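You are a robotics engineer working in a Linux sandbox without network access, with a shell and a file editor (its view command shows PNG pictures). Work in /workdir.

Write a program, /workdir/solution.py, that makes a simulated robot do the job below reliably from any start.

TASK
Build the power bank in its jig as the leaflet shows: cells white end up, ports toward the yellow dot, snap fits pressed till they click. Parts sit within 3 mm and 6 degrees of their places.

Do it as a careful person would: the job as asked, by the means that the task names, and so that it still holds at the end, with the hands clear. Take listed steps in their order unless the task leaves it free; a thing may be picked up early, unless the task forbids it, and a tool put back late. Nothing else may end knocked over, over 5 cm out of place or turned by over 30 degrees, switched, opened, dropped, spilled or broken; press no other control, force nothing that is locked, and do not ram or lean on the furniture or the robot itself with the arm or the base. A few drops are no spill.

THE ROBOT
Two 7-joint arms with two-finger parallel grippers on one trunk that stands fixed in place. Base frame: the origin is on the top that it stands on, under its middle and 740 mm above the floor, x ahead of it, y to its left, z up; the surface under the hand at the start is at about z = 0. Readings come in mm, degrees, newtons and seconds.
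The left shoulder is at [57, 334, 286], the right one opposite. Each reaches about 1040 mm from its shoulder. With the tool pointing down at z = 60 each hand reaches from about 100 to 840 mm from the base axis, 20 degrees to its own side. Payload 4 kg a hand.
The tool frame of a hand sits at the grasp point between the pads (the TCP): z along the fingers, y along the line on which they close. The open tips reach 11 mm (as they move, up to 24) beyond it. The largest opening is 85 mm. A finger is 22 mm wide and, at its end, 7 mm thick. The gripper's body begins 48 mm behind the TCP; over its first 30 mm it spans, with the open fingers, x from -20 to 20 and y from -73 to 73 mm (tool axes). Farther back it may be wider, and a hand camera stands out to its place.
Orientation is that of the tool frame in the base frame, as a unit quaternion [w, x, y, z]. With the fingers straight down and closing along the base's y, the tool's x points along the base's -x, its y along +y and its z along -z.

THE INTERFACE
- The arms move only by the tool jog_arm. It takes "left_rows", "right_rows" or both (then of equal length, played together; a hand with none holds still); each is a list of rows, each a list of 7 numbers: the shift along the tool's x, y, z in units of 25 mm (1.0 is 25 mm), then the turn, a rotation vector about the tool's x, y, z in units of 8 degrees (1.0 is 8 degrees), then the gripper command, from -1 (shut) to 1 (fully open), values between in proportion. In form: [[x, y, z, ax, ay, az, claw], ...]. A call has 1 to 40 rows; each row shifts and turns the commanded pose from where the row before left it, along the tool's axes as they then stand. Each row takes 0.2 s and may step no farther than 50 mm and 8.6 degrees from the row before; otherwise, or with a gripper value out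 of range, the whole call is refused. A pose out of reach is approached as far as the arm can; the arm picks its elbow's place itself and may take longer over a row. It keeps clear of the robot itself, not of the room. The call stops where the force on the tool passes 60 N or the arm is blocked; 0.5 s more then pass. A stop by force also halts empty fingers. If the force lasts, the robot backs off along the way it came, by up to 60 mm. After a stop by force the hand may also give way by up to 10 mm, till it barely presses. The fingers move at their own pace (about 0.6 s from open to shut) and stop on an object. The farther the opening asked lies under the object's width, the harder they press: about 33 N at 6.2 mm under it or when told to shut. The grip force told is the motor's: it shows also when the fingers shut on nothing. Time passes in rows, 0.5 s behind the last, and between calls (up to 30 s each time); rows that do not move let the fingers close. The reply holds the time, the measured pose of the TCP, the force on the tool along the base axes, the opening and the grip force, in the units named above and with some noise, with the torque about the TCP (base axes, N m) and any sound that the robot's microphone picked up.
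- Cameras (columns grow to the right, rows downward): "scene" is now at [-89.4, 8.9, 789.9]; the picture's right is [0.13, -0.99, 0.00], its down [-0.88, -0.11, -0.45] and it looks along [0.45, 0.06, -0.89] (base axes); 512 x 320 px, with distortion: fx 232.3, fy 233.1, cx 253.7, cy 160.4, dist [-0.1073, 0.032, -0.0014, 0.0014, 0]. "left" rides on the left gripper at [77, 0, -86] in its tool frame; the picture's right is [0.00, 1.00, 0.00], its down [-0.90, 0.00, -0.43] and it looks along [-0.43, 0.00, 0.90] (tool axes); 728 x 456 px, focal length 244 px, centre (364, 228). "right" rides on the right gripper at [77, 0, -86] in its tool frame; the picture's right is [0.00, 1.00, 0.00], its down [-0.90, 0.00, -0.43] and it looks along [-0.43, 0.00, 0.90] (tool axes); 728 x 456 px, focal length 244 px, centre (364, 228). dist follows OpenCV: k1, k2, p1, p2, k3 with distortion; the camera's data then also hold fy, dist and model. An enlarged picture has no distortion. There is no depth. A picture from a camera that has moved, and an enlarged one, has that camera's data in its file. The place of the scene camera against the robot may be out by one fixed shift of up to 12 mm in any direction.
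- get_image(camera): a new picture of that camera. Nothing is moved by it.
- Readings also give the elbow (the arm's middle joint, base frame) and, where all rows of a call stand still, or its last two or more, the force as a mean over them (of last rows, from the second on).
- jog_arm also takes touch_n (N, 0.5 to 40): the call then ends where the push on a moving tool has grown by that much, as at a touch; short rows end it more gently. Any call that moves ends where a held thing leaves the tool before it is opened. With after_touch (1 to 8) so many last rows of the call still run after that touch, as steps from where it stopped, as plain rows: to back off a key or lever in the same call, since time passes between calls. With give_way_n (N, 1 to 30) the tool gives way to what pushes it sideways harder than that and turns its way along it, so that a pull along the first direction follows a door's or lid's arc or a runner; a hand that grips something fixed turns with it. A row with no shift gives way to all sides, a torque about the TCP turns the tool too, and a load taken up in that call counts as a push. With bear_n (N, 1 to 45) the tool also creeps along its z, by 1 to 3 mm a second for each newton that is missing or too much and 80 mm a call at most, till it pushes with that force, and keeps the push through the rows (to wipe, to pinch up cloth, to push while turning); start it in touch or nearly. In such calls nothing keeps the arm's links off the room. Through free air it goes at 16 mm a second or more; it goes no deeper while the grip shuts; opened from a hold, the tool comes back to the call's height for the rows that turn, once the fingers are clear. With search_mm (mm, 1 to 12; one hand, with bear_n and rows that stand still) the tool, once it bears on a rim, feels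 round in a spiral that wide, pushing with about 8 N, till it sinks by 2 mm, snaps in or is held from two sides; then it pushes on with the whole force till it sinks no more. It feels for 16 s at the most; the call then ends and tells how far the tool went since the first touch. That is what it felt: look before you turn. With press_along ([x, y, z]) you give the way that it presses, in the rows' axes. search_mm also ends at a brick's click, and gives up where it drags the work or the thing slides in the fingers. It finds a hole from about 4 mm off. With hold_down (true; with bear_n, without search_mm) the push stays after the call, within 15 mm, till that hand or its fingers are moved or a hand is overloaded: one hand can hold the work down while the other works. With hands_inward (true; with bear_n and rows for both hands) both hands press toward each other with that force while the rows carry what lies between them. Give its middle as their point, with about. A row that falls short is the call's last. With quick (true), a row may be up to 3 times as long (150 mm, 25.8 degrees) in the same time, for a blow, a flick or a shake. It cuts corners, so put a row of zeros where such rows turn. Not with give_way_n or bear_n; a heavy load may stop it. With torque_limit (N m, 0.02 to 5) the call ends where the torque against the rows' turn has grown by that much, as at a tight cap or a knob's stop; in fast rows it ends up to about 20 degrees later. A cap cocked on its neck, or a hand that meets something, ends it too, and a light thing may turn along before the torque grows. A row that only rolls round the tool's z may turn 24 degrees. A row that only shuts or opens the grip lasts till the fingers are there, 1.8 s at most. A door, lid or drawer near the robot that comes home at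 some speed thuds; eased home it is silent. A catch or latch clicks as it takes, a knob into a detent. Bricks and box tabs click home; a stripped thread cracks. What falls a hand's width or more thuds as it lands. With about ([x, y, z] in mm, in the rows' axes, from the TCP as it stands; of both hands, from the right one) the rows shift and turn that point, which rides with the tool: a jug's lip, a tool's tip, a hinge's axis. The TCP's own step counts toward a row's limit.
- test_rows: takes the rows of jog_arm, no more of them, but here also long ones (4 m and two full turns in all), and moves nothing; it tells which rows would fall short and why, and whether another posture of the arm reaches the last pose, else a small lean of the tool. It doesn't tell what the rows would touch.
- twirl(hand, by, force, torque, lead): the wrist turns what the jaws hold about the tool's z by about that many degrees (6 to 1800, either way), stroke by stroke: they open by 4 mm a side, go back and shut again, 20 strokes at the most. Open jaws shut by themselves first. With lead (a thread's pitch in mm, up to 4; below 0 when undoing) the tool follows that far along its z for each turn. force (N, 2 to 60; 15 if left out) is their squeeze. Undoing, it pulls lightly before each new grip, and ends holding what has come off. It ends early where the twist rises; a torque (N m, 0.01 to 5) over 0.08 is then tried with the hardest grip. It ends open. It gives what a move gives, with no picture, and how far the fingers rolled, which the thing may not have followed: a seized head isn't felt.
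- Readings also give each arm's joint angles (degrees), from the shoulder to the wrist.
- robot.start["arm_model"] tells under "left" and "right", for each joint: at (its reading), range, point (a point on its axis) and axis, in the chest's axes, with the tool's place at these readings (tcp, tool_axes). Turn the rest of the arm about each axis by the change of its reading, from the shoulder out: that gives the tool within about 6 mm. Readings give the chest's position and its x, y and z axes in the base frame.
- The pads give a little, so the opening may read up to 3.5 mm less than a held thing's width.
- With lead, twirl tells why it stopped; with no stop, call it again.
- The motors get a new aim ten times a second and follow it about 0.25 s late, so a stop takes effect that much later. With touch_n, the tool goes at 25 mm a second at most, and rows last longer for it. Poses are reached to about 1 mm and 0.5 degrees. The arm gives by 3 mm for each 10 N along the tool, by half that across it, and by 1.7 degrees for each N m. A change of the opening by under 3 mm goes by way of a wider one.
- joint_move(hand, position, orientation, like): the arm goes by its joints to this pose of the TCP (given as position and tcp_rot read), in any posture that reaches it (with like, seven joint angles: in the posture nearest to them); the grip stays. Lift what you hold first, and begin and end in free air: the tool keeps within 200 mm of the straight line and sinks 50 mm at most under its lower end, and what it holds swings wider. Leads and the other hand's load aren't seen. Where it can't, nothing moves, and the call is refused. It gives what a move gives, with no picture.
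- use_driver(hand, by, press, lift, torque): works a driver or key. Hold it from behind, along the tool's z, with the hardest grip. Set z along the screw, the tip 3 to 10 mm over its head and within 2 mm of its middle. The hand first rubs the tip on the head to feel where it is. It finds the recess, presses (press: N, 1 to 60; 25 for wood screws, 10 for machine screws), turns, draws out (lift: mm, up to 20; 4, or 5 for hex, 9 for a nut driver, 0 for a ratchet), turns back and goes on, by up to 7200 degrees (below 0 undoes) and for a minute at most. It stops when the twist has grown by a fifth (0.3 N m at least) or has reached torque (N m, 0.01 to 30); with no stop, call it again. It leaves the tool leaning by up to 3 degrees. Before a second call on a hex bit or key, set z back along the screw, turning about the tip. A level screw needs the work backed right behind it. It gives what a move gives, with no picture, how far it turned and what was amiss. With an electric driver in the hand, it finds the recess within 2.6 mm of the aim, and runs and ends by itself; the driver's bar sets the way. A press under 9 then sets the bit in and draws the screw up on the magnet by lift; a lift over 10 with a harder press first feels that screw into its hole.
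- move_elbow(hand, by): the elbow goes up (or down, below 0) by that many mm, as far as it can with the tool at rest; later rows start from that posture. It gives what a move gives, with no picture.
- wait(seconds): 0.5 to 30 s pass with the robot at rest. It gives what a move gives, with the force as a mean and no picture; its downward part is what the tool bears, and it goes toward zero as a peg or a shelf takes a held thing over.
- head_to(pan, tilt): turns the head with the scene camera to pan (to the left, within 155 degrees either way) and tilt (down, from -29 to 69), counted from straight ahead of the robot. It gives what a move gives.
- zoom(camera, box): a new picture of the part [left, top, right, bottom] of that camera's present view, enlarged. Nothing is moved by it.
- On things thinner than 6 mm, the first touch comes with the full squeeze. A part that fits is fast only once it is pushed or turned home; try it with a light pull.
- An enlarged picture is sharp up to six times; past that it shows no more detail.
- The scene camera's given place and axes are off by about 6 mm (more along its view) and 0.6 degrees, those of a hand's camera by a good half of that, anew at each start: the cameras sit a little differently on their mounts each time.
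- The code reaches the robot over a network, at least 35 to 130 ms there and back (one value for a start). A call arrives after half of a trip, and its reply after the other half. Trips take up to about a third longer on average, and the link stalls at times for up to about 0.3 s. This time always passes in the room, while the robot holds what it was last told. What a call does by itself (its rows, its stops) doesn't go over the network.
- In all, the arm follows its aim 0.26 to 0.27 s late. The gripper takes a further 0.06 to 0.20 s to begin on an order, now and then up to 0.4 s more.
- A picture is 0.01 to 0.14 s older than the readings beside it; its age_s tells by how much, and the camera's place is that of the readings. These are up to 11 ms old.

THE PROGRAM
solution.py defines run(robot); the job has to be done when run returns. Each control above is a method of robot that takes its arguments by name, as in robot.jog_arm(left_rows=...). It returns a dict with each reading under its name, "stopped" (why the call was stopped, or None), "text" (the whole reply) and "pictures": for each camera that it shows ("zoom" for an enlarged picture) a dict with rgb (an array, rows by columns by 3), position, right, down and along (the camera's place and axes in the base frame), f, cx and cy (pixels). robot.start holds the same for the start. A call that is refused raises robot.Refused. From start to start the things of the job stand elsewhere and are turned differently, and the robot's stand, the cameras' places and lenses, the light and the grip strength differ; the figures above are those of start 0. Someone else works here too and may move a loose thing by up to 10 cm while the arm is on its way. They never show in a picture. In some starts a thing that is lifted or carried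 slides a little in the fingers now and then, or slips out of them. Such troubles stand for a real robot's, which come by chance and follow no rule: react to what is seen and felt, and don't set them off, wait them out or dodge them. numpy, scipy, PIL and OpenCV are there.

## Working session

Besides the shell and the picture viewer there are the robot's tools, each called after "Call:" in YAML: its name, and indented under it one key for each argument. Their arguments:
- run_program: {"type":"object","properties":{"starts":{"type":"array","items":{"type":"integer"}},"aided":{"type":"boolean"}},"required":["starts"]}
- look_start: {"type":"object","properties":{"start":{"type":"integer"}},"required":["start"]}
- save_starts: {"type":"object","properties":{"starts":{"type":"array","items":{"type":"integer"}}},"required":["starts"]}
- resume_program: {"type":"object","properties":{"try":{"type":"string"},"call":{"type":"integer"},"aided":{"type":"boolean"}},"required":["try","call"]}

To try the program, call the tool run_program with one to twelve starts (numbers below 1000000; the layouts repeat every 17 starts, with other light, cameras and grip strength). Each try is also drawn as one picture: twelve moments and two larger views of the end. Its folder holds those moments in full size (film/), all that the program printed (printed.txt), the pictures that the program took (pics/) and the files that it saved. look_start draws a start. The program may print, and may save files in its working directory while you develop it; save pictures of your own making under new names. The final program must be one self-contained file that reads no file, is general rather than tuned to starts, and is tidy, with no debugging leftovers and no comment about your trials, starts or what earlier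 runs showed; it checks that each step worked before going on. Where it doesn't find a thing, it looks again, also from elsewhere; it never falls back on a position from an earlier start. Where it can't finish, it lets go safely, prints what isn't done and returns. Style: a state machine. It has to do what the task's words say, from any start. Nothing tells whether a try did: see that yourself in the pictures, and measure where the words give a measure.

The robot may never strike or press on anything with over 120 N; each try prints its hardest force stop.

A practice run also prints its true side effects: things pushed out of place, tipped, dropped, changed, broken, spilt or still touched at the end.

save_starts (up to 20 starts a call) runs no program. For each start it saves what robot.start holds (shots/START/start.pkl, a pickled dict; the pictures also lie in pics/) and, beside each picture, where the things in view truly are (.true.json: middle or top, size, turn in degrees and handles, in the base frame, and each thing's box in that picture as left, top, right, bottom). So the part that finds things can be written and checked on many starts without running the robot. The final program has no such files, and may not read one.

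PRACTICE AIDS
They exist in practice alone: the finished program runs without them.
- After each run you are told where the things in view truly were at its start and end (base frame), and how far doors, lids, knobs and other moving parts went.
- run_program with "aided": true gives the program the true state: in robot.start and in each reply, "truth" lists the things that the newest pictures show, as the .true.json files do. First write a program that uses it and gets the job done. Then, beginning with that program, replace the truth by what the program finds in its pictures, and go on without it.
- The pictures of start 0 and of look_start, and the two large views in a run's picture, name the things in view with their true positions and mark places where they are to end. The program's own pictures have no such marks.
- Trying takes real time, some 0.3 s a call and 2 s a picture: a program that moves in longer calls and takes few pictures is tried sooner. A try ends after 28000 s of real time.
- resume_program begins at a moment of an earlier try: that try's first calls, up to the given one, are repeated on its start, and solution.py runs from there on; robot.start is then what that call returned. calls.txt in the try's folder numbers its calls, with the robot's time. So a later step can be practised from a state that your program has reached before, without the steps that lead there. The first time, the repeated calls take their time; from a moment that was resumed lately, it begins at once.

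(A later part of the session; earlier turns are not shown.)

```bash
cd /workdir; cat src/a_head.py src/b_view.py src/c_models.py
```

```text
"""Builds the power bank in its jig, step by step as the leaflet shows.

Lengths are in mm, angles in degrees, forces in N.  A pose is a 4 x 4 matrix.
"""
import re
from copy import copy
from dataclasses import dataclass, replace
from enum import Enum
from functools import cached_property
from heapq import heappop, heappush
from itertools import count, cycle, islice, product
from operator import attrgetter, itemgetter

import cv2
import numpy as np
from scipy import ndimage
from scipy.optimize import least_squares
from scipy.spatial import cKDTree
from scipy.spatial.transform import Rotation


# ------------------------------------------------------------------ geometry

def pose(position=(0, 0, 0), axes=None):
    T = np.eye(4)
    T[:3, 3] = position
    if axes is not None:
        T[:3, :3] = axes
    return T


def shift(x=0.0, y=0.0, z=0.0):
    return pose((x, y, z))


def turn(axis, degrees):
    return twist([0, 0, 0, *(degrees * (axis == name) for name in "xyz")])


def twist(step):
    """The pose of a shift and a rotation vector in degrees."""
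    return pose(step[:3], cv2.Rodrigues(np.radians(np.asarray(step[3:], float)))[0])


def inv(T):
    return pose(-T[:3, :3].T @ T[:3, 3], T[:3, :3].T)


def apply(T, points):
    return np.asarray(points, float) @ T[:3, :3].T + T[:3, 3]


def rotvec(T):
    return Rotation.from_matrix(T[:3, :3]).as_rotvec(degrees=True)


def gap(A, B):
    """Distance and angle between two poses."""
    D = inv(A) @ B
    return np.linalg.norm(D[:3, 3]), np.linalg.norm(rotvec(D))


def blend(A, B, t):
    D = inv(A) @ B
    return A @ twist(t * np.r_[D[:3, 3], rotvec(D)])


def spread(T, steps, frame):
    """T moved by each of many twists, given in frame."""
    steps = np.asarray(steps, float)
    moves = np.tile(np.eye(4), (len(steps), 1, 1))
    moves[:, :3, 3] = steps[:, :3]
    moves[:, :3, :3] = Rotation.from_rotvec(steps[:, 3:], degrees=True).as_matrix()
    return frame @ moves @ (inv(frame) @ T)


def around(span, step):
    """Values from -span to span, zero first."""
    return sorted(np.arange(-span, span + step / 2, step), key=abs)


def heading(vector):
    return np.degrees(np.arctan2(vector[1], vector[0]))


def wrap(degrees):
    return (degrees + 180) % 360 - 180


def flat(x, y, z, yaw):
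    return shift(x, y, z) @ turn("z", yaw)


def tool_down(x, y, z, yaw):
    """The tool pointing down, its camera looking toward the heading yaw."""
    return flat(x, y, z, yaw) @ turn("y", 180)


def tool_yaw(T):
    return heading(T[:3, 1]) - 90


# ------------------------------------------------------------------ pictures

CAMERA_MOUNT = shift(77, 0, -86) @ turn("y", -25.5) @ turn("z", 90)
CAMERA_F, CAMERA_SIZE = 244.1, (728, 456)
CLOSE_RANGE_TRIM = (-0.15, 0.45, 0.1, 0, 0, 0)      # suits a camera calibrated from afar to work at the finger tips

# Log colours against the mat's.  Each has a range of brightness, a range of hue
# (red - green, blue - green) from pale to deep, and a spread of hue.
COLOURS = {
    "mat": ((-0.4, 0.25), (0.0, 0.0), (0.01, 0.0), 0.03),
    "shadow": ((-1.2, -0.4), (0.0, -0.01), (0.02, 0.0), 0.03),
    "white": ((0.2, 1.0), (0.10, 0.06), (0.12, 0.08), 0.035),
    "steel": ((-0.5, 0.2), (0.09, 0.04), (0.11, 0.08), 0.03),
    "black": ((-3.0, -0.55), (0.06, 0.07), (0.12, 0.13), 0.04),
    "slate": ((-0.7, -0.1), (0.02, 0.18), (0.02, 0.21), 0.03),
    "purple": ((-1.4, 0.3), (0.11, 0.27), (0.42, 0.95), 0.04),
    "red": ((-1.5, 0.1), (0.62, 0.03), (1.25, 0.05), 0.06),
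    "teal": ((-2.2, 0.0), (-0.17, 0.04), (-1.50, 0.12), 0.045),
    "green": ((-1.5, -0.2), (-0.16, -0.09), (-0.90, -0.32), 0.045),
    "yellow": ((-0.7, 0.5), (0.15, -0.33), (0.21, -0.85), 0.04),
    "orange": ((-1.1, 0.1), (0.59, -0.42), (0.76, -0.95), 0.045),
    "wood": ((-2.2, 0.2), (0.27, -0.18), (0.48, -0.28), 0.05),
}


class View:
    """A picture of a hand's camera, with the pose of the tool when it was taken."""

    def __init__(self, picture, tcp, opening, mount_error, mat_hue=None):
        axes = np.stack([picture["right"], picture["down"], picture["along"]], 1)
        self.tool = pose(tcp, Rotation.from_matrix(axes @ CAMERA_MOUNT[:3, :3].T).as_matrix())
        self.f = picture["f"]
        self.centre = np.array([picture["cx"], picture["cy"]])
        self.rgb = picture["rgb"].astype(np.float32)
        self.size = np.array(self.rgb.shape[1::-1])
        self.mat_hue = mat_hue
        self.hand = hand_prisms(opening)
        self._blurred = {}
        self.remount(mount_error)

    def remount(self, mount_error):
        self.camera = self.tool @ CAMERA_MOUNT @ twist(mount_error)
        self.eye = self.camera[:3, 3]

    def project(self, points):
        local = (points - self.eye) @ self.camera[:3, :3]
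        return local[..., :2] / np.maximum(local[..., 2:], 1.0) * self.f + self.centre

    def pixel_size(self, points):
        return (points - self.eye) @ self.camera[:3, 2] / self.f

    def scale_at(self, point):
        return max(float(self.pixel_size(point)), 0.05)

    def on_level(self, pixels, z):
        """Where the rays through pixels meet the level z."""
        xy = (np.asarray(pixels, float) - self.centre) / self.f
        rays = xy @ self.camera[:3, :2].T + self.camera[:3, 2]
        return self.eye + rays * ((z - self.eye[2]) / np.minimum(rays[..., 2:], -1e-3))

    def inside(self, pixels, margin=1):
        return np.all((pixels > margin) & (pixels < self.size - margin), -1)

    def tone(self, blur):
        """The smoothed picture on a scale that evens out bright and dark edges."""
        if blur not in self._blurred:
            self._blurred[blur] = np.sqrt(cv2.GaussianBlur(self.rgb, (0, 0), blur) + 4)
        return self._blurred[blur]

    def outlines(self, solids, T):
        """The outlines in the picture of convex solids at pose T."""
        pixels = [np.clip(self.project(apply(T, solid.corners)), -2e4, 2e4) for solid in solids]
        return [cv2.convexHull(p.astype(np.float32))[:, 0] for p in pixels]

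    def covered(self, solids, T, grow=0.0):
        """The pixels that solids at pose T cover, grown by so many pixels."""
        mask = paint(np.zeros(self.size[::-1], np.uint8), self.outlines(solids, T))
        return cv2.dilate(mask, np.ones((2 * int(grow) + 1,) * 2)) > 0

    @cached_property
    def hand_mask(self):
        return self.covered(self.hand, self.tool, self.f / 50)

    @cached_property
    def labels(self):
        """For each pixel the nearest of COLOURS."""
        log = np.log(cv2.GaussianBlur(self.rgb, (0, 0), 0.7) + 8)
        light = log.mean(2)
        hue = log[..., [0, 2]] - log[..., 1:2]
        if self.mat_hue is None:
            self.mat_hue = np.median(hue[:self.size[1] // 2].reshape(-1, 2), 0)
        centre = self.mat_hue
        for reach in (0.09, 0.06, 0.05):
            mat = (np.linalg.norm(hue - centre, axis=2) < reach) & (light > 3.8)
            if mat.mean() < 0.03:
                break
            centre = np.median(hue[mat], 0)
        self.mat_hue = centre
        level = np.median(light[mat]) if mat.any() else np.median(light)
        mat &= abs(light - level) < 0.45
        small = [cv2.GaussianBlur(cv2.resize(a.astype(np.float32), None, fx=1 / 8, fy=1 / 8,
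                                             interpolation=cv2.INTER_AREA), (0, 0), 6)
                 for a in (mat * (light - level), mat)]
        local = cv2.resize(small[0] / (small[1] + 0.02), tuple(self.size))
        self.light, self.hue = light - level - local, (hue - centre).astype(np.float32)
        return np.argmin([self._misfit(*colour) for colour in COLOURS.values()], 0).astype(np.uint8)

    def ground_hue(self):
        """The mat's hue as this picture shows it."""
        self.mask("mat")
        return self.mat_hue

    def _misfit(self, brightness, pale, deep, spread):
        a, b = self.hue[..., 0] - pale[0], self.hue[..., 1] - pale[1]
        da, db = deep[0] - pale[0], deep[1] - pale[1]
        t = np.clip((a * da + b * db) / (da * da + db * db), 0, 1)
        off_hue = ((a - t * da) ** 2 + (b - t * db) ** 2) / spread ** 2
        return off_hue + ((self.light - np.clip(self.light, *brightness)) / 0.13) ** 2

    def mask(self, *colours):
        return np.isin(list(COLOURS), colours)[self.labels]

    def shows(self, points, colours):
        """Which points are in view, and which of these have one of the colours."""
        pixels = self.project(points)
        u, v = np.moveaxis(np.clip(pixels, 0, self.size - 1).astype(int), -1, 0)
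        seen = self.inside(pixels) & ~self.hand_mask[v, u]
        return seen, seen & self.mask(*colours)[v, u]


def paint(image, polygons):
    for polygon in polygons:
        cv2.fillConvexPoly(image, np.round((polygon - 0.5) * 8).astype(np.int32), 1, shift=3)
    return image


def sample(image, pixels):
    """Values of an image at an (n, m, 2) array of pixel places."""
    pixels = (pixels - 0.5).astype(np.float32)
    return cv2.remap(image, pixels[..., 0], pixels[..., 1], cv2.INTER_LINEAR,
                     borderMode=cv2.BORDER_REPLICATE)


# ------------------------------------------------------------------ shapes

class Prism:
    """An upright prism with rounded corners; a hole is only its rims."""

    def __init__(self, length, width, z0, z1, x=0.0, y=0.0, r=0.0, hole=False, rims=(0, 1), bevel=0.0):
        self.z, self.hole, self.rims = (z0, z1), hole, rims
        self.rim_heights = (z0 + bevel, z1 - bevel)
        self.middle, self.half = np.array([x, y]), np.array([length, width]) / 2
        points, normals = [], []
        core = self.half - r
        signs = np.array([(1, 1), (-1, 1), (-1, -1), (1, -1)])
        spacing = 2.5 if length > 40 else 1.2
        for k in range(4):
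            for angle in (np.arange(r * 1.3 // 1) + 0.5) / max(r * 1.3 // 1, 1) if r > 1.6 else ():
                normal = np.array([np.cos((k + angle) * np.pi / 2), np.sin((k + angle) * np.pi / 2)])
                points.append(signs[k] * core + r * normal)
                normals.append(normal)
            a, b = signs[k] * core, signs[(k + 1) % 4] * core
            normal = (signs[k] + signs[(k + 1) % 4]) / 2
            count = int(np.linalg.norm(b - a) / spacing)
            for t in (np.arange(count) + 0.5) / max(count, 1):
                points.append(a + t * (b - a) + r * normal)
                normals.append(normal)
        self.outline = np.reshape(points, (-1, 2)) + self.middle
        self.normals = np.reshape(normals, (-1, 2))
        angles = np.arange(16) * np.pi / 8 if r > 1.6 else np.arange(4) * np.pi / 2
        sides = np.c_[np.cos(angles), np.sin(angles)]
        self.core, self.r = signs * core + self.middle, r
        self.planes = np.r_[np.c_[sides, 0 * angles], [[0, 0, 1], [0, 0, -1]]]
        self.offsets = np.r_[(sides @ self.core.T).max(1) + r, z1 - bevel, -z0 - bevel]
        ring = (self.core[:, None] + r * sides).reshape(-1, 2)
        ring = cv2.convexHull(ring.astype(np.float32))[:, 0] if r > 1.6 else signs * self.half + self.middle
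        self.corners = np.array([(*p, z) for z in self.z for p in ring])

    def surface(self):
        """Points on its sides and its top, a few mm apart."""
        ring = np.r_[self.outline[::2], self.corners[:, :2]]
        heights = np.linspace(*self.z, int((self.z[1] - self.z[0]) / 12) + 2)
        across = [np.linspace(-h, h, int(h / 4) + 3)[1:-1] for h in self.half - 0.3 * self.r]
        inner = list(product(*across)) + self.middle
        return np.array([(*p, z) for z in heights for p in ring] + [(*p, self.z[1]) for p in inner])

    def edges(self, eye):
        """Points and directions of the edges that face the eye."""
        facing = ((eye[:2] - self.outline) * self.normals).sum(1) > 0
        along = np.c_[-self.normals[:, 1], self.normals[:, 0], np.zeros(len(facing))]
        points, directions = [np.zeros((0, 3))], [np.zeros((0, 3))]
        for rim in self.rims:
            seen = (eye[2] > self.z[1] if rim else eye[2] < self.z[0]) | (facing & (not self.hole))
            points.append(np.c_[self.outline, np.full(len(seen), self.rim_heights[rim])][seen])
            directions.append(along[seen])
        heights = np.arange(self.z[0] + 1.5, self.z[1] - 1, 1.5)
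        if not self.hole and len(heights):
            for corner in self._tangent_corners(eye):
                points.append(np.c_[np.tile(corner, (len(heights), 1)), heights])
                directions.append(np.tile([0.0, 0, 1], (len(heights), 1)))
        return np.concatenate(points), np.concatenate(directions)

    def _tangent_corners(self, eye):
        away = self.core - eye[:2]
        distance = np.linalg.norm(away, axis=1)
        if np.all(abs(eye[:2] - self.middle) < self.half + 1):
            return []
        base = heading(self.middle - eye[:2])
        found = []
        for side in (1, -1):
            angles = side * wrap(heading(away.T) - base) + np.degrees(np.arcsin(np.minimum(self.r / distance, 1)))
            k = angles.argmax()
            normal = np.radians(base + side * (angles[k] + 90))
            found.append(self.core[k] + self.r * np.array([np.cos(normal), np.sin(normal)]))
        return found

    def hides(self, points, eye, margin):
        """Which points lie behind the prism, grown by margin, as seen from the eye."""
        start = points @ self.planes.T - self.offsets - margin
        slope = (eye - points) @ self.planes.T
        t = -start / np.where(abs(slope) < 1e-9, 1e-9, slope)
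        enter = np.where(slope < -1e-9, t, 0).max(1)
        leave = np.where(slope < -1e-9, 1, t).min(1)
        return np.maximum(enter, 0) < leave


def disc(diameter, z0, z1, x=0.0, y=0.0, **options):
    return Prism(diameter, diameter, z0, z1, x, y, diameter / 2, **options)


class Easel:
    """A sheet that leans back from its foot at x = 0."""
    hole, width, height, lean, depth = False, 420.0, 265.0, 0.52, 195.0

    def __init__(self):
        section = [(0, 0), (self.lean * self.height, self.height), (self.depth, self.height), (self.depth, 0)]
        self.corners = np.array([(x, y, z) for x, z in section for y in (-self.width / 2, self.width / 2)])

    def surface(self):
        heights, half = np.linspace(0, self.height, 34), self.width / 2
        return np.array([(self.lean * z, y, z) for z in heights for y in np.linspace(-half, half, 36)]
                        + [(x, y, z) for z in heights[::2] for y in (-half, half)
                           for x in np.arange(self.lean * z, self.depth, 14)])


UPRIGHT, OVERTURNED, ON_END = np.eye(4), turn("x", 180), turn("y", 90)
ON_SIDE = turn("x", 90)
ROLLED = (OVERTURNED, ON_SIDE, inv(ON_SIDE))
ON_PEGS = (turn("x", 159), turn("x", -159))


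@dataclass(eq=False)
class Kind:
    """A kind of thing.  Its origin is the middle of its underside, x points to the ports."""
    name: str
    colours: tuple
    prisms: list
    symmetry: int = 180        # the turn after which it looks the same; 0 if it is round
    glossy: bool = False       # whether it may mirror the mat or the light
    spots: tuple = ()          # (x, y, z, colours) on its top or underside: what tells it from a like thing
    tumbled: tuple = ()        # the ways it can lie other than upright
    grip: tuple = ()           # x, height of the finger tips and width where it is held
    press: tuple = ()          # x, height and opening of the finger tips that press it, and their force
    snaps: bool = False
    seat: float = 0.0          # height of its underside over the jig's plate when built in
    entry: float = 0.0         # how far over its seat it first meets what it goes on
    places: tuple = (0.0,)     # where along the jig it belongs

    def __post_init__(self):
        self.solids = [p for p in self.prisms if not p.hole]
        self.corners = np.concatenate([p.corners for p in self.solids])
        self.surface = np.concatenate([p.surface() for p in self.solids])
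        self.size = np.ptp(self.corners, axis=0)
        self.middle = np.array([0, 0, self.size[2] / 2])
        self.long, self.small = self.size[0] > 40, self.size.max() < 40

    def lengthwise(self, T):
        """The direction along which a thing of this kind lies at pose T."""
        return T[:3, 0 if self.long or abs(T[2, 2]) > 0.7 else 2]

    def resembles(self, other):
        return bool(set(self.colours) & set(other.colours))


PITCH = 20.4
POCKETS = tuple(PITCH * (k - 2.5) for k in range(6))
PORTS, SWITCH, LAMP = (42.0, 20.0), -8.0, -40.0
PLATE_TOP = 12.0
GROUND, PALE = ("mat", "shadow"), ("white", "steel")
DARK = tuple(colour for colour in COLOURS if colour != "white")

JIG = Kind("jig", ("slate", "steel", "white"), [
    Prism(182, 68, 0, PLATE_TOP, r=3),
    disc(10, PLATE_TOP, PLATE_TOP, 60, 27, hole=True),
    *[disc(6, PLATE_TOP, 12.6, x, y, hole=True) for x in (-84, 84) for y in (-26, 26)],
    *[Prism(10, 40, PLATE_TOP, 17, x, r=1) for x in (-70.5, 70.5)],
    *[Prism(20, 5.5, PLATE_TOP, 16, x, y, r=1) for x in (-55.5, 55.5) for y in (-17.2, 17.2)],
], symmetry=360, spots=((60, 27, PLATE_TOP, ("yellow",)),))

LEAFLET = Kind("leaflet", PALE, [Easel()], symmetry=360)
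PILLAR = Kind("pillar of the robot", PALE, [disc(110, 0, 330)], symmetry=0)
PILLARS = ((57, 334), (57, -334), (-15, 0))
CELL_RACK = Kind("cell rack", ("wood", "orange"), [Prism(200, 36, 0, 22, r=3)])
STOPPER_STAND = Kind("stopper stand", ("wood", "orange"), [Prism(76, 28, 0, 10, r=3)])
BOARD_REST = Kind("board rest", ("slate",), [Prism(106, 28, 0, 3), *[Prism(8, 28, 3, 12, x) for x in (-49, 49)]])

BOTTOM_CAP = Kind("bottom cap", PALE, [
    Prism(129.6, 27.9, 0, 7, r=3), Prism(125.2, 22.9, 7, 10, r=1),
    *[disc(5, 10, 14, x, rims=(0,)) for x in (-41, 41)],
], spots=tuple((x, 0, z, ("white",)) for x in (-20, -8, 8, 20) for z in (0, 10)), tumbled=ON_PEGS + ROLLED,
    grip=(0, 1.5, 28), press=(0, 10, 0, 24), snaps=True, entry=5)

BLACK_HOLDER = Kind("black cell holder", ("black",), [
    Prism(125, 22.9, 0, 25, r=2), *[disc(19.9, 25, 25, x, hole=True, rims=(1,)) for x in POCKETS],
], tumbled=ROLLED, grip=(0, 3, 22.9), press=(0, 25, 8, 18), snaps=True, seat=10.2, entry=4)

CELL = Kind("cell", ("purple",), [
    disc(18.3, 0, 65, bevel=1.2), disc(13.2, 65, 65, hole=True, rims=(1,)), disc(7.4, 65, 66, rims=(1,)),
], symmetry=0, spots=tuple((x, y, 65, ("white",)) for x, y in ((5.2, 0), (-5.2, 0), (0, 5.2), (0, -5.2))),
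    tumbled=(OVERTURNED, ON_END), grip=(0, 30, 18.3), seat=15, entry=20, places=POCKETS)

RED_HOLDER = Kind("red cell holder", ("red",), [
    Prism(124.5, 23, 0, 14, r=1), *[disc(3.3, 14, 18.5, x, rims=(0,)) for x in (-56, 56)],
    *[disc(20, 0, 0, x, hole=True, rims=(0,)) for x in POCKETS],
], tumbled=ON_PEGS + ROLLED, grip=(0, 2, 23), press=(0, 14, 0, 20), seat=71.1, entry=10)

BOARD = Kind("charge board", ("green", "teal"), [
    Prism(121.9, 20.9, 0, 1.6), *[Prism(14.3, 7, 1.6, 13, x) for x in PORTS],
    Prism(8, 8, 1.6, 5.6, SWITCH), Prism(8, 8, 1.6, 5.6, -21, r=1), disc(8, 1.6, 5.6, LAMP),
    *[disc(4.3, 0, 1.6, x, hole=True) for x in (-56, 56)],
], symmetry=360, glossy=True, spots=((LAMP, 0, 5, ("yellow",)),), tumbled=(turn("x", 132), turn("x", -132)),
    grip=(31, 4, 7), press=(20, 13, 0, 12), snaps=True, seat=85.2, entry=4.5)

REFLECTOR = Kind("torch reflector", PALE + ("black",), [
    disc(14.8, 0, 11), disc(11.5, 11, 11, hole=True, rims=(1,)), disc(8.4, 0, 0, hole=True, rims=(0,)),
], symmetry=0, glossy=True, tumbled=(OVERTURNED, ON_END),
    spots=tuple((x, y, z, PALE) for x, y in ((6, 0), (-6, 0), (0, 6), (0, -6)) for z in (0, 11)),
    grip=(0, 2, 14.8), press=(0, 11, 0, 10), snaps=True, seat=86.8, entry=4, places=(LAMP,))

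SLEEVE = Kind("sleeve", ("teal",), [
    Prism(129.6, 27.7, 0, 92, r=3), Prism(126.4, 24, 0, 92, r=1, hole=True),
], tumbled=(ON_SIDE,), grip=(0, 56, 28), press=(0, 92, 19, 20), snaps=True, seat=7.2, entry=91)

TOP_CAP = Kind("top cap", PALE, [
    Prism(129.6, 27.9, 3, 10, r=3.5), Prism(125, 23, 0, 3, r=1), Prism(120.6, 18.8, 0, 0, hole=True, rims=(0,)),
    *[Prism(12.5, 4.6, 0, 10, x, hole=True) for x in PORTS],
    disc(12.4, 10, 10, SWITCH, hole=True, rims=(1,)), disc(16.4, 10, 10, LAMP, hole=True, rims=(1,)),
], symmetry=360, tumbled=ROLLED,
    spots=tuple((x, y, z, colours) for z in (0, 10) for x, y, colours in
                ((20, 0, DARK), (42, 0, DARK), (LAMP, 0, DARK), (-21, 0, ("white",)), (42, 6, ("white",)))),
    grip=(0, 4, 27.9), press=(6, 10, 0, 20), snaps=True, seat=96.1, entry=3)

LENS = Kind("torch lens", ("yellow",), [disc(15.9, 0, 9, bevel=0.9)], symmetry=0, tumbled=(ON_END,),
            grip=(0, 4.8, 15.9), press=(0, 9, 0, 12), snaps=True, seat=101.9, entry=4.2, places=(LAMP,))

BUTTON = Kind("button", ("orange",), [disc(11.9, 0, 9, bevel=0.9)], symmetry=0, tumbled=(ON_END,),
              grip=(0, 4.8, 11.9), press=(0, 9, 0, 12), snaps=True, seat=101.9, entry=4.2, places=(SWITCH,))

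STOPPER = Kind("dust stopper", ("black",), [
    Prism(15.8, 9.1, 6, 14, r=1, bevel=0.9), Prism(12, 4.2, 0, 6, r=0.5),
], tumbled=(OVERTURNED, ON_SIDE, ON_END),
    grip=(0, 7, 9.1), press=(0, 14, 0, 12), snaps=True, seat=100.1, entry=6, places=PORTS)

LEAFLET_STEPS = (BOTTOM_CAP, BLACK_HOLDER, CELL, RED_HOLDER, BOARD, REFLECTOR, SLEEVE, TOP_CAP,
                 LENS, BUTTON, STOPPER)
LATE_PARTS = LEAFLET_STEPS[3:]
HOUSING = (BOTTOM_CAP, SLEEVE, TOP_CAP)      # all later parts rest on these
POWER_BANK = Kind("power bank", (), [Prism(130, 28, 0, 106), Prism(100, 16, 106, 114)])
DULL_PARTS = (REFLECTOR, STOPPER)      # a patch of shadow may be taken for one of these
FIXTURES = (CELL_RACK, STOPPER_STAND, BOARD_REST)

# Things that may hide others come first; those that look alike go together.
SEARCH_ORDER = ((CELL_RACK,), (CELL,), (SLEEVE,), (BOARD,), (RED_HOLDER,), (BLACK_HOLDER,), (TOP_CAP, BOTTOM_CAP),
                (STOPPER_STAND,), (BOARD_REST,), (LENS,), (BUTTON,), DULL_PARTS)


@dataclass(eq=False)
class Thing:
    kind: Kind
    pose: np.ndarray
    score: float = 1.0         # how well the pictures bear it out
    examined: bool = False     # whether its pose was measured from close by, or given to it by the hand

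    @property
    def middle(self):
        return apply(self.pose, self.kind.middle)

    @property
    def corners(self):
        return apply(self.pose, self.kind.corners)

    @property
    def surface(self):
        return apply(self.pose, self.kind.surface)

    @property
    def level(self):
        return max(self.corners[:, 2].min(), 0.0)

    @property
    def top(self):
        return self.corners[:, 2].max()

    @property
    def upright(self):
        return self.pose[2, 2] > 0.9

    def distance_to(self, other):
        """The gap between two things as seen from above; a mm or two where one lies over the other."""
        return float(cKDTree(other.surface[:, :2]).query(self.surface[:, :2])[0].min())

    def hidden_share(self, eye, others):
        """The share of it that taller things hide from an eye."""
        corners, hidden = self.corners, False
        for other in others:
            if other.kind is not LEAFLET and other.top > corners[:, 2].max() + 10:
                points, local_eye = apply(inv(other.pose), corners), apply(inv(other.pose), eye)
                hidden = hidden | other.kind.solids[0].hides(points, local_eye, 1.0)
        return float(np.mean(hidden))

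    def overlaps(self, other):
        """Whether two sightings are so near that they must be of one thing."""
        reach = 12 if self.upright and other.upright else 0.4 * self.kind.size.max() + 6
        offset = apply(inv(self.pose), other.middle) - self.kind.middle
        if self.kind.long:
            return abs(offset[0]) < 0.7 * self.kind.size[0] and np.linalg.norm(offset[1:]) < 20
        return np.linalg.norm(offset[:2] if self.upright else offset) < reach


def finger_reach(opening):
    """How far the finger tips stand out past the TCP."""
    return float(np.interp(opening, [0, 9, 17, 25, 35, 42, 64, 85],
                           [23.8, 24.4, 24.4, 24.0, 23.3, 22.1, 17.9, 10.8]))


def hand_boxes(opening):
    """The hand in its tool frame, as rows of x0, x1, y0, y1, z0, z1."""
    tip, y = finger_reach(opening), opening / 2
    finger = [(-11, 11, y, y + 7, tip - 38, tip), (-11, 11, y, y + 14, tip - 42, tip - 6.5),
              (-16, 16, y, y + 20, tip - 46, tip - 35), (-18, 18, y, y + 33, -60, tip - 40),
              (-20, 20, min(y, 12), min(y + 45, 73), -60, tip - 58)]
    body = [(-20, 20, -73, 73, -100, -48), (-40, 40, -42, 42, -220, -98), (-57, -20, -16, 16, -125, -83),
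            (60, 101, -15, 15, -130, -82), (30, 82, -48, 48, -180, -134), (-52, 52, -52, 52, -360, -220)]
    return np.array(finger + [(a, b, -d, -c, e, f) for a, b, c, d, e, f in finger] + body, float)


def hand_prisms(opening):
    """What of the hand its own camera sees."""
    return [Prism(b - a, d - c, e, f, (a + b) / 2, (c + d) / 2)
            for a, b, c, d, e, f in hand_boxes(opening)[:11]]
```

```bash
cd /workdir; cat src/i_build.py
```

```text
# ------------------------------------------------------------------ the job

class State(Enum):
    """Each state is run by the Builder's method of that name, which returns the next state."""
    SURVEY = "survey"
    CHOOSE = "choose"
    SEARCH = "search"
    EXAMINE = "examine"
    TAKE = "take"
    CARRY = "carry"
    DETOUR = "detour"
    HAND_OVER = "hand_over"
    INSERT = "insert"
    PRESS = "press"
    REFASTEN = "refasten"
    INSPECT = "inspect"
    ADVANCE = "advance"
    WITHDRAW = "withdraw"
    DONE = "done"


class Builder:
    STATES_PER_STEP, JAMS_PER_STEP = 120, 12
    NUDGES = ((0, 0), (0, 0), (0.8, 0), (0, 0), (-0.8, 0), (0, 0.7), (0, 0), (0, -0.7))

    def __init__(self, robot):
        self.start, self.sounds = robot.start, []
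        readings = dict(robot.start)
        self.arms = [Arm(robot, side, readings, self.sounds) for side in ("left", "right")]
        self.steps = [kind for kind in LEAFLET_STEPS for _ in kind.places]
        self.bench = self.planner = None
        self.arm = None            # the arm that works
        self.grasp = None
        self.measured = None       # the thing that the arm has just examined
        self.held = None           # the pose in the tool's frame of what the arm holds
        self.seat = None           # the pose in its place that it is carried to
        self.lookouts = []         # the places from which a missing part is yet to be looked for
        self.search_shifts = cycle(np.array([(0, 0), (-40, 80), (40, -80)]))
        self.visited = []          # the poses gone to in this step to examine things
        self.budget = self.STATES_PER_STEP
        self.jams = 0              # how often the step's part would not go in
        self.on_rim = False        # whether it was felt to rest on the rim of its place
        self.setbacks = 0          # how often a move has failed with what is held
        self.doubts = []

    @property
    def kind(self):
        return self.steps[0]

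    @property
    def leeway(self):
        """How much higher than planned a part's seat is taken to be when it stops short again and again."""
        return 0.25 * max(self.jams - 3, 0)

    def run(self):
        state = State.SURVEY
        while state is not State.DONE:
            self.budget -= 1
            if (self.budget < 0 or self.jams > self.JAMS_PER_STEP) and state is not State.ADVANCE:
                state = State.WITHDRAW
            try:
                state = getattr(self, state.value)()
            except Trouble as trouble:
                print(f"{state.name}: {trouble}")
                state = self.recover(state)
        for doubt in self.doubts:
            print(doubt)
        left = ", ".join(kind.name for kind in self.steps)
        print(f"Not built in: {left}." if left else "The power bank is built.")

    # Getting about

    def route(self, arm, goal, then=()):
        """A way for an arm that leaves room for what it holds to slide."""
        load = None
        if arm is self.arm and self.held is not None:
            kind = self.grasp.thing.kind
            load = apply(self.held, kind.corners)
            load = np.r_[load, load + (0, 0, min(bite(kind, self.held), LONGEST_SLIDE))]
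        return self.planner.route(arm, goal, load, then)

    def travel(self, arm, goal, then=()):
        way = self.route(arm, goal, then)
        if way is None:
            raise Trouble(f"the {arm.side} arm has no clear way")
        arm.go(way)

    def could_go(self, arm, goal):
        """Whether an empty hand has a way to goal once the other is at its station."""
        return self.planner.route(arm, goal, other_at=self.planner.stations[self.planner.other(arm)]) is not None

    def work_with(self, arm):
        """Sends the other arm to its station, or else up."""
        for other in self.arms:
            station = self.planner.stations[other]
            if other is not arm and gap(other.aim, station)[0] > 20:
                self.arm, way = other, self.route(other, station)
                if way:
                    other.go(way)
                elif other.aim[2, 3] < 230:
                    other.lift(240 - other.aim[2, 3])
        self.arm = arm

    def still_holds(self):
        return self.arm.width > max(self.grasp.width - 4.5, 0.8)

    def check_hold(self):
        if not self.still_holds():
            raise Trouble(f"the {self.grasp.thing.kind.name} left the fingers")

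    def has_clicked(self):
        """Whether the step's part has been heard to snap in, and nothing to come apart."""
        return self.sounds.count("snap") > self.sounds.count("pop")

    def has_popped(self):
        """Whether a snap fit has been heard to come apart, and not to snap in again."""
        return "pop" in self.sounds and self.sounds.count("snap") - self.sounds.count("pop") < self.kind.snaps

    # Finding the jig and the parts

    def survey(self):
        jig = self.locate_jig()
        x, y = jig.pose[:2, 3]
        overviews, jig_views = [], {}

        def overlook(arm, aside):
            arm.fly(tool_down(440, y + aside * arm.sign, 364, 90 * arm.sign))
            overviews.append((arm, arm.look(box=np.add([154, 0, 574, 263], [54 * arm.sign, 0] * 2))))
            return arm.aim

        waiting = {arm: overlook(arm, 437) for arm in self.arms}
        for arm, view in overviews:
            arm.mat_hue = view.ground_hue()
        for arm in self.arms:
            overlook(arm, 137)
            jig_views[arm] = []
            for ahead, aside, height, yaw in ((30, 70, 240, 90), (0, 0, 140, 180), (0, -50, 140, 90), (0, 0, 140, 0)):
                arm.fly(tool_down(x + ahead, y + aside * arm.sign, height, yaw * arm.sign))
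                jig_views[arm].append(arm.look(jig.corners, 14))
            arm.fly(waiting[arm])
        jig.pose, errors, used, residue = calibrate(jig_views, jig.pose)
        if used < 3 or residue > 0.8:
            raise Trouble("the views of the jig do not agree")
        for arm, view in overviews:
            arm.mount_error = errors[arm]
            view.remount(arm.mount_error)
        self.bench = Bench(jig, [view for _, view in overviews])
        self.planner = Planner(self.bench, self.arms)
        return State.CHOOSE

    def locate_jig(self):
        unmoved = [arm for arm in self.arms if np.array_equal(arm.reading("position"), self.start[f"{arm.side}_position"])]
        found = [jig for arm in unmoved for jig in [find_jig(arm.view_of(self.start["pictures"][arm.side]))] if jig]
        for yaw, arm in product((90, 180, 20), self.arms):
            if not found:
                arm.fly(tool_down(420, 110 * arm.sign, 370, yaw * arm.sign))
                found = [jig for jig in [find_jig(arm.look(box=[64, 0, 664, 376]))] if jig]
                arm.fly(tool_down(440, 270 * arm.sign, 370, 90 * arm.sign))
        if not found:
            raise Trouble("the jig is not in sight")
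        return max(found, key=attrgetter("score"))

    def choose(self):
        """Picks the next thing to take, and goes to look at it unless it has just been examined from there."""
        if not self.steps:
            return State.WITHDRAW
        measured, self.measured = self.measured, None
        for grasp in (grasp for things in self.next_things() for grasp in islice(self.grasps_of(things, measured), 25)):
            if grasp.thing is measured and grasp.arm is self.arm and max(gap(self.arm.aim, grasp.hover)) < 25:
                self.grasp = grasp
                return State.TAKE
            lookout = self.planner.lookout(grasp)
            if lookout is not None and self.could_go(grasp.arm, lookout):
                self.grasp = grasp
                self.visited.append(grasp.hover)
                self.work_with(grasp.arm)
                self.arm.opening = grasp.opening
                self.travel(self.arm, lookout, (grasp.hover, grasp.tool, shift(z=90) @ grasp.tool))
                return State.EXAMINE
        return State.SEARCH

    def next_things(self):
        """Yields groups of things of which one is to be taken: first what is in the way, then the step's parts."""
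        bench = self.bench
        urgent = bench.in_the_way(self.kind)
        if len(bench.built) < 2:
            urgent += self.planner.hemmed_in()
        for things in [[thing] for thing in urgent] + [bench.parts(self.kind)]:
            yield from ([other] for thing in things for other in bench.lying_on(thing))
            yield things
            yield from ([other] for thing in things for other in self.planner.crowding(thing))

    def grasps_of(self, things, measured):
        """The grasps of these things; one at hand is favoured, one that has come to nothing before is not."""
        def favour(grasp):
            gaps = [gap(T, grasp.hover) for T in [grasp.arm.aim] + self.visited]
            at_hand, *tried = [distance < 15 and angle < 10 for distance, angle in gaps]
            return 25 * (grasp.arm is self.arm) + 110 * (at_hand and grasp.thing is measured) - 70 * sum(tried)

        own = all(thing.kind is self.kind for thing in things)
        for grasp in self.planner.grasps(things, favour):
            grasp.detours = max(grasp.detours, not own)
            yield grasp

    def search(self):
        """Looks for missing parts from one more place."""
        if not self.lookouts:
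            self.bench.rejected.clear()
            self.plan_search()
        point, height, yaw = self.lookouts.pop(0)
        options = []
        for arm, turned, back in product(self.arms, range(0, 360, 30), (-70, -10, 50, 120, 200)):
            tool = tool_down(*point[:2], height, turned) @ shift(back)
            if arm.reaches(tool) and tool[0, 3] > 150:
                cost = arm.strain(tool) + 0.3 * abs(back + 70) + 0.2 * abs(wrap(turned - yaw * arm.sign))
                options.append((cost - 20 * (arm is self.arm), arm, tool))
        for _, arm, tool in sorted(options, key=itemgetter(0))[:30]:
            if self.could_go(arm, tool):
                self.work_with(arm)
                self.travel(arm, tool)
                self.bench.update(arm.look([(*point[:2], 0)], 0.55 * height))
                break
        return State.CHOOSE

    def plan_search(self, *first):
        """Lists points to look at, each with the height and the heading to look from: these, the jig, all the bench."""
        plate = self.bench.plate
        beside_jig = [apply(plate, (0, y, 0)) for y in (45, -45)]
        middle = (0, plate[1, 3]) + next(self.search_shifts)
        all_over = [middle + (x, y) for y in (-130, 130, -390, 390) for x in (190, 460)]
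        self.lookouts = ([(point, 200, 90) for point in (*first, *beside_jig)] + [(point, 310, 180) for point in first]
                         + [(point, 290, yaw) for yaw in (20, 180) for point in all_over])

    # Taking a part

    def examine(self):
        """Measures the chosen thing from two places."""
        arm, bench, sought = self.arm, self.bench, self.grasp.thing
        views = [arm.look(sought.corners, 55)]
        bench.update(views[0])
        faint = sought if sought.kind.glossy and (bare_share(sought, views[0]) or 0) < 0.6 else None
        thing = next((thing for thing in bench.parts(sought.kind) if thing is sought or thing.overlaps(sought)), faint)
        if thing is not None:
            arm.settle(self.grasp.hover, 2.5)
            views.append(arm.look(thing.corners, 25))
            bench.forget(thing)
            thing = measure(thing, views, bench.others(), thing.kind in bench.fallen)
        if thing is None or thing.score < 0.45:
            print(f"The {sought.kind.name} is not where it was seen.")
            return self.look_again(sought)
        if thing.kind is self.kind and bench.is_seated(thing) and self.jams < 2 and not self.on_rim:
            return State.INSPECT
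        self.take_note(thing, views)
        self.measured = thing
        return State.CHOOSE

    def look_again(self, thing):
        """Gives up a sighting, and looks round its place from higher up."""
        self.bench.reject(thing)
        self.arm.rise(90, 45)
        self.bench.update(self.arm.look([thing.middle], 150))
        return State.CHOOSE

    def take_note(self, thing, views):
        """Puts a measured thing among the loose ones, and measures its close neighbours too."""
        bench = self.bench
        thing.score = max(thing.score, 0.8)
        bench.loose = [other for other in bench.loose if other.kind is not thing.kind or not other.overlaps(thing)]
        bench.loose.append(thing)
        for other in bench.loose:
            if not other.examined and other.distance_to(thing) < 22:
                closer = measure(other, views, bench.others(other))
                other.pose = closer.pose if closer.score > max(other.score - 0.25, 0.55) else other.pose

    def take(self):
        arm, grasp = self.arm, self.grasp
        thing = grasp.thing
        arm.opening = grasp.opening
        arm.follow([grasp.hover], 25)
        arm.settle(grasp.hover @ shift(z=33))
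        if arm.feel(grasp.tool, 5, 3) and gap(arm.now, grasp.tool)[0] > 2:
            raise Trouble(f"the fingers met something at the {thing.kind.name}")
        held = grasp.held
        if bite(thing.kind, held) < 6 and arm.now[2, 3] > arm.aim[2, 3] + 0.4:
            arm.aim_at(arm.aim)
        held[[0, 2], 3] = (inv(arm.now) @ thing.pose)[[0, 2], 3]
        arm.set_fingers(0)
        if grasp.rough:
            grasp.width = min(arm.width, grasp.width)
            held = squared(thing.kind, held, arm.width) if thing.kind.long else held
        if not self.still_holds() or arm.width > grasp.width + 2:
            print(f"The fingers did not shut on the {thing.kind.name}.")
            arm.set_fingers(grasp.opening)
            arm.follow([grasp.hover], 12)
            self.plan_search(thing.middle)
            return self.look_again(thing)
        self.held, self.seat, self.lookouts, self.setbacks, self.on_rim = held, None, [], 0, False
        self.bench.loose.remove(thing)
        if not arm.lift(14):
            self.let_go()
            self.bench.loose.append(thing)
            raise Trouble(f"the {thing.kind.name} does not come free")
        return State.CARRY

    def carry(self):
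        """Takes the held part over its place, and looks how it sits in the fingers."""
        arm, grasp = self.arm, self.grasp
        kind = grasp.thing.kind
        self.check_hold()
        self.seat = None if grasp.detours else self.planner.seat_for(arm, kind, self.held, grasp.width)
        if self.seat is None:
            return State.HAND_OVER if kind.long and quarter_turns(grasp.stance) else State.DETOUR
        over = shift(z=kind.entry + np.clip(bite(kind, self.held), 12, LONGEST_SLIDE) + 3)
        if kind is CELL:
            over = shift(-42, 0, TRAVEL_HEIGHT + 14 - self.seat[2, 3])      # where the other cells do not hide it
        tool = over @ self.seat @ inv(self.held)
        way = self.route(arm, tool, (self.seat @ inv(self.held),))
        if way is None or self.setbacks > 3:
            return State.DETOUR
        arm.go(way)
        if not self.look_in_hand():
            return State.DETOUR
        fits = self.planner.seat_for(arm, kind, self.held, grasp.width) is not None
        return State.INSERT if fits else State.DETOUR

    def look_in_hand(self):
        """Measures how the held part sits in the fingers.  Tells whether it looks as it should."""
        arm, kind = self.arm, self.grasp.thing.kind
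        view = arm.look(apply(arm.aim @ self.held, kind.corners), 14)
        self.check_hold()
        fit = measure_held(kind, self.held, view)
        if fit.support > 0.6:
            self.held = fit.pose
        return fit.support > 0.6 or self.jams > 3

    def detour(self):
        """Puts the held part down on the free mat, to take it anew."""
        arm, grasp = self.arm, self.grasp
        kind, self.seat = grasp.thing.kind, None
        grasp.detours, self.jams = max(grasp.detours, 1), self.jams + (not grasp.detours)
        depth = bite(kind, self.held)
        for place in islice(self.planner.resting_places(grasp, self.held), self.setbacks, self.setbacks + 12):
            tool = place @ inv(self.held)
            way = self.route(arm, shift(z=min(depth, LONGEST_SLIDE) + 6) @ tool, (tool,))
            if way:
                break
        else:
            raise Trouble(f"there is no free spot for the {kind.name}")
        arm.go(way)
        arm.feel(shift(z=-5) @ tool, 2, 1.5)
        self.check_hold()
        self.let_go()
        self.bench.loose.append(Thing(kind, place, 0.8, examined=True))
        arm.follow([arm.aim @ shift(z=-20 - depth)], 10)
        return State.CHOOSE

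    def hand_over(self):
        """Lets the other hand take a long part that has rolled over, so that it can be put down the right way up."""
        giver, kind = self.arm, self.grasp.thing.kind
        taker = self.planner.other(giver)
        width = kind.size[1]
        taker.opening = width + 20
        self.travel(taker, self.planner.stations[taker])
        for meeting, taken in self.planner.meetings(giver, taker, kind, self.held)[self.setbacks:][:20]:
            way, tool = self.route(giver, meeting @ inv(self.held)), meeting @ inv(taken)
            if way and self.planner.route(taker, tool @ shift(z=-STANDOFF), other_at=way.goal):
                break
        else:
            return State.DETOUR
        giver.go(way)
        self.look_in_hand()
        tool = giver.now @ self.held @ inv(taken)
        self.travel(taker, tool @ shift(z=-STANDOFF), (tool,))
        taker.settle(tool @ shift(z=-30))
        met = taker.feel(tool, 5)
        taker.set_fingers(taker.opening if met else 0)
        if abs(taker.width - width) > 3.5:
            taker.set_fingers(width + 20)
            taker.follow([taker.aim @ shift(z=-STANDOFF)], 20)
            raise Trouble(f"the {taker.side} hand did not get hold of the {kind.name}")
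        self.let_go()
        self.arm, self.held = taker, taken
        self.grasp = replace(self.grasp, arm=taker, width=width, stance=UPRIGHT)
        giver.follow([giver.aim @ shift(z=-STANDOFF)], 20)
        self.travel(giver, self.planner.stations[giver])
        return State.CARRY

    def let_go(self):
        self.arm.set_fingers(self.grasp.width + 9)
        self.held = None

    # Building it in

    def insert(self):
        """Lowers the part into its place.  Where it catches on a rim, the hand gives way, or tries again beside it."""
        arm, kind = self.arm, self.kind
        tool = self.seat @ shift(*self.NUDGES[self.jams % len(self.NUDGES)]) @ inv(self.held)
        entry = shift(z=kind.entry + 3) @ tool
        slid = max(self.held[2, 3] - self.grasp.held[2, 3], 0)
        heard = len(self.sounds)

        def stops_short(by):
            return arm.now[2, 3] - tool[2, 3] > by and self.still_holds() and "snap" not in self.sounds[heard:]

        arm.settle(shift(z=max(arm.aim[2, 3] - entry[2, 3], 0)) @ entry)
        if not arm.feel(entry, 4, 5):
            arm.settle(entry)
            if not arm.feel(shift(z=-4 - slid) @ tool, 3, 1.3):
                self.jams += 3
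                raise Trouble(f"the {kind.name} does not meet its seat")
            if stops_short(1.6):
                arm.bear(7, 1.4 + (arm.now[2, 3] - tool[2, 3]) / 14)
        self.check_hold()
        if stops_short(12 if kind is CELL else min(kind.entry - 1.1, 2.4) + self.leeway):      # a cell drops in by itself
            self.jams += 1
            self.grasp.detours = int(self.jams % 3 == 0)
            raise Trouble(f"the {kind.name} stops {arm.now[2, 3] - tool[2, 3]:.1f} mm short of its seat")
        self.let_go()
        tips = apply(arm.aim, box_corners(hand_boxes(arm.opening)))[:, 2].min()
        arm.rise(self.seat[2, 3] + kind.size[2] + (7 if kind.press else 40) - tips, 20)
        if kind.snaps and self.has_clicked() and kind not in HOUSING:
            return State.ADVANCE
        return State.PRESS if kind.press else State.INSPECT

    def press(self):
        """Feels the part's height with the finger tips and presses it home, harder and harder till it clicks."""
        arm, kind = self.arm, self.kind
        x, height, opening, least = kind.press
        homes = [self.bench.seat(kind) @ tool_down(x, 0, height + finger_reach(opening), yaw) for yaw in (0, 180)]
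        home = min(homes, key=lambda home: gap(arm.aim, home)[1])
        arm.set_fingers(opening)
        for force in (least, least + 3, least + 8, least + 16):
            arm.settle(shift(z=6) @ home, 1.3)
            touched = arm.feel(shift(z=-3) @ home, 2, 0.6)
            felt, fast = arm.now[2, 3] - home[2, 3], self.has_clicked()
            self.on_rim = touched and felt > kind.entry - 0.8 + self.leeway and not fast
            if self.on_rim or not touched:
                arm.rise(12)
                return State.INSPECT
            proud = arm.bear(min(force, 12) if fast and felt < 2 else force, lift=7) - home[2, 3]
            if self.has_popped():
                return State.REFASTEN
            if proud < 2.5 + self.leeway and (self.has_clicked() or not kind.snaps):
                if kind in HOUSING and fast and felt > 0.6:
                    self.bench.excess += min(felt, proud + 0.5)
                return State.ADVANCE
        if self.has_clicked():
            self.doubts.append(f"The {kind.name} has clicked, but stands {proud:.1f} mm too high.")
        elif proud < 1.2 and (self.jams > 2 or kind not in self.bench.fallen):
            self.doubts.append(f"The {kind.name} sits in its place, but no click was heard.")
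        else:
            return State.INSPECT
        return State.ADVANCE

    def refasten(self):
        """Gently takes hold of the snap fits built in before, the newest first, till the loose one clicks again."""
        arm, built = self.arm, self.bench.built
        newest = Thing(self.kind, self.bench.seat(self.kind))
        obstacles, heard = np.r_[self.bench.obstacles(), newest.surface], len(self.sounds)
        for thing in [thing for thing in reversed(built) if thing.kind.snaps]:
            x, tips, width = thing.kind.grip
            height = tips + 17 * (thing.kind.size[2] > 20) + finger_reach(width)
            tool = min((thing.pose @ tool_down(x, 0, height, yaw) for yaw in (0, 180)), key=arm.strain)
            if "snap" not in self.sounds[heard:] and room_for(tool, hand_boxes(width + 4), obstacles) > 1:
                over = shift(z=max(other.top for other in built + [newest]) + 40 - tool[2, 3]) @ tool
                arm.opening = width + 12
                self.travel(arm, over, (tool,))
                if not arm.feel(tool, 3):
                    arm.set_fingers(width - 1.5)
                    arm.rest()
                    arm.set_fingers(width + 12)
                arm.follow([over], 20)
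        if "snap" not in self.sounds[heard:]:
            self.sounds.remove("pop")
            self.doubts.append(f"A snap fit came apart while the {self.kind.name} was built in.")
        return State.PRESS if self.kind.press else State.ADVANCE

    def inspect(self):
        """Looks whether the step's part sits in its place.  If it lies otherwise, it is taken up again."""
        arm, bench, kind = self.arm, self.bench, self.kind
        seated = Thing(kind, bench.seat(kind))
        if kind is CELL and shows_seated(seated, arm.look(seated.corners, 10), bench.built):
            return State.ADVANCE
        arm.opening = kind.grip[2] + 14
        hover = min((seated.pose @ tool_down(0, 0, kind.size[2] + 70, yaw) for yaw in (0, 180)), key=arm.strain)
        views = []
        for tool in (hover @ shift(0, 45, -50), hover):
            self.travel(arm, tool)
            views.append(arm.look(seated.corners, 30))
        thing = measure(seated, views, bench.others(), kind in bench.fallen)
        self.jams += 1
        if thing.score < 0.45:
            bench.fallen.add(kind)
            self.plan_search(seated.middle)
            return State.SEARCH
        if bench.is_seated(thing) and (self.jams < 3 and not self.on_rim or self.has_clicked()):
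            self.travel(arm, hover @ shift(z=35))
            return State.PRESS if kind.press else State.ADVANCE
        self.take_note(thing, views)
        return State.CHOOSE

    def advance(self):
        if self.has_popped() and self.budget > 0:
            return State.REFASTEN
        self.bench.build_in(self.steps.pop(0))
        self.sounds.clear()
        self.budget, self.jams, self.lookouts, self.visited = self.STATES_PER_STEP, 0, [], []
        return State.CHOOSE

    # When things go wrong, and at the end

    def recover(self, state):
        """Backs the working arm off and tells where to take the job up again."""
        if state is State.WITHDRAW:
            self.setbacks += 1
            return State.WITHDRAW if self.setbacks < 8 else State.DONE
        if state is State.SURVEY:
            self.budget -= self.STATES_PER_STEP // 3
            return State.SURVEY
        arm, held = self.arm, self.held
        lost = held is not None and not self.still_holds()
        try:
            height = self.kind.entry + 10 if state is State.INSERT else 20
            stuck = not lost and (state is State.INSERT or arm.now[2, 3] < 200) and not arm.lift(height)
            if lost or stuck and held is not None:
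                self.let_go()
                arm.rise(height + 20)
        except Trouble as trouble:
            print(trouble)
        if self.held is not None:
            self.setbacks += state is not State.INSERT
            return State.CARRY
        if held is None:
            return State.INSPECT if state in (State.INSERT, State.PRESS, State.INSPECT) else State.CHOOSE
        self.bench.fallen.add(self.grasp.thing.kind)
        place = apply(arm.now @ held, self.grasp.thing.kind.middle)
        self.plan_search(place)
        over_seat = self.seat is not None and np.linalg.norm(place[:2] - self.seat[:2, 3]) < 12
        return State.INSPECT if over_seat else State.SEARCH

    def withdraw(self):
        """Puts down what is still held, on the free mat or else right where it is, and takes the hands clear."""
        arm = self.arm
        if self.held is not None and self.still_holds():
            if self.setbacks < 4:
                self.detour()
            else:
                arm.feel(shift(z=-apply(arm.aim @ self.held, self.grasp.thing.kind.corners)[:, 2].min()) @ arm.aim, 2)
                self.let_go()
                arm.lift(60)
        if self.bench is not None:
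            self.work_with(None)
        return State.DONE


def run(robot):
    Builder(robot).run()
```

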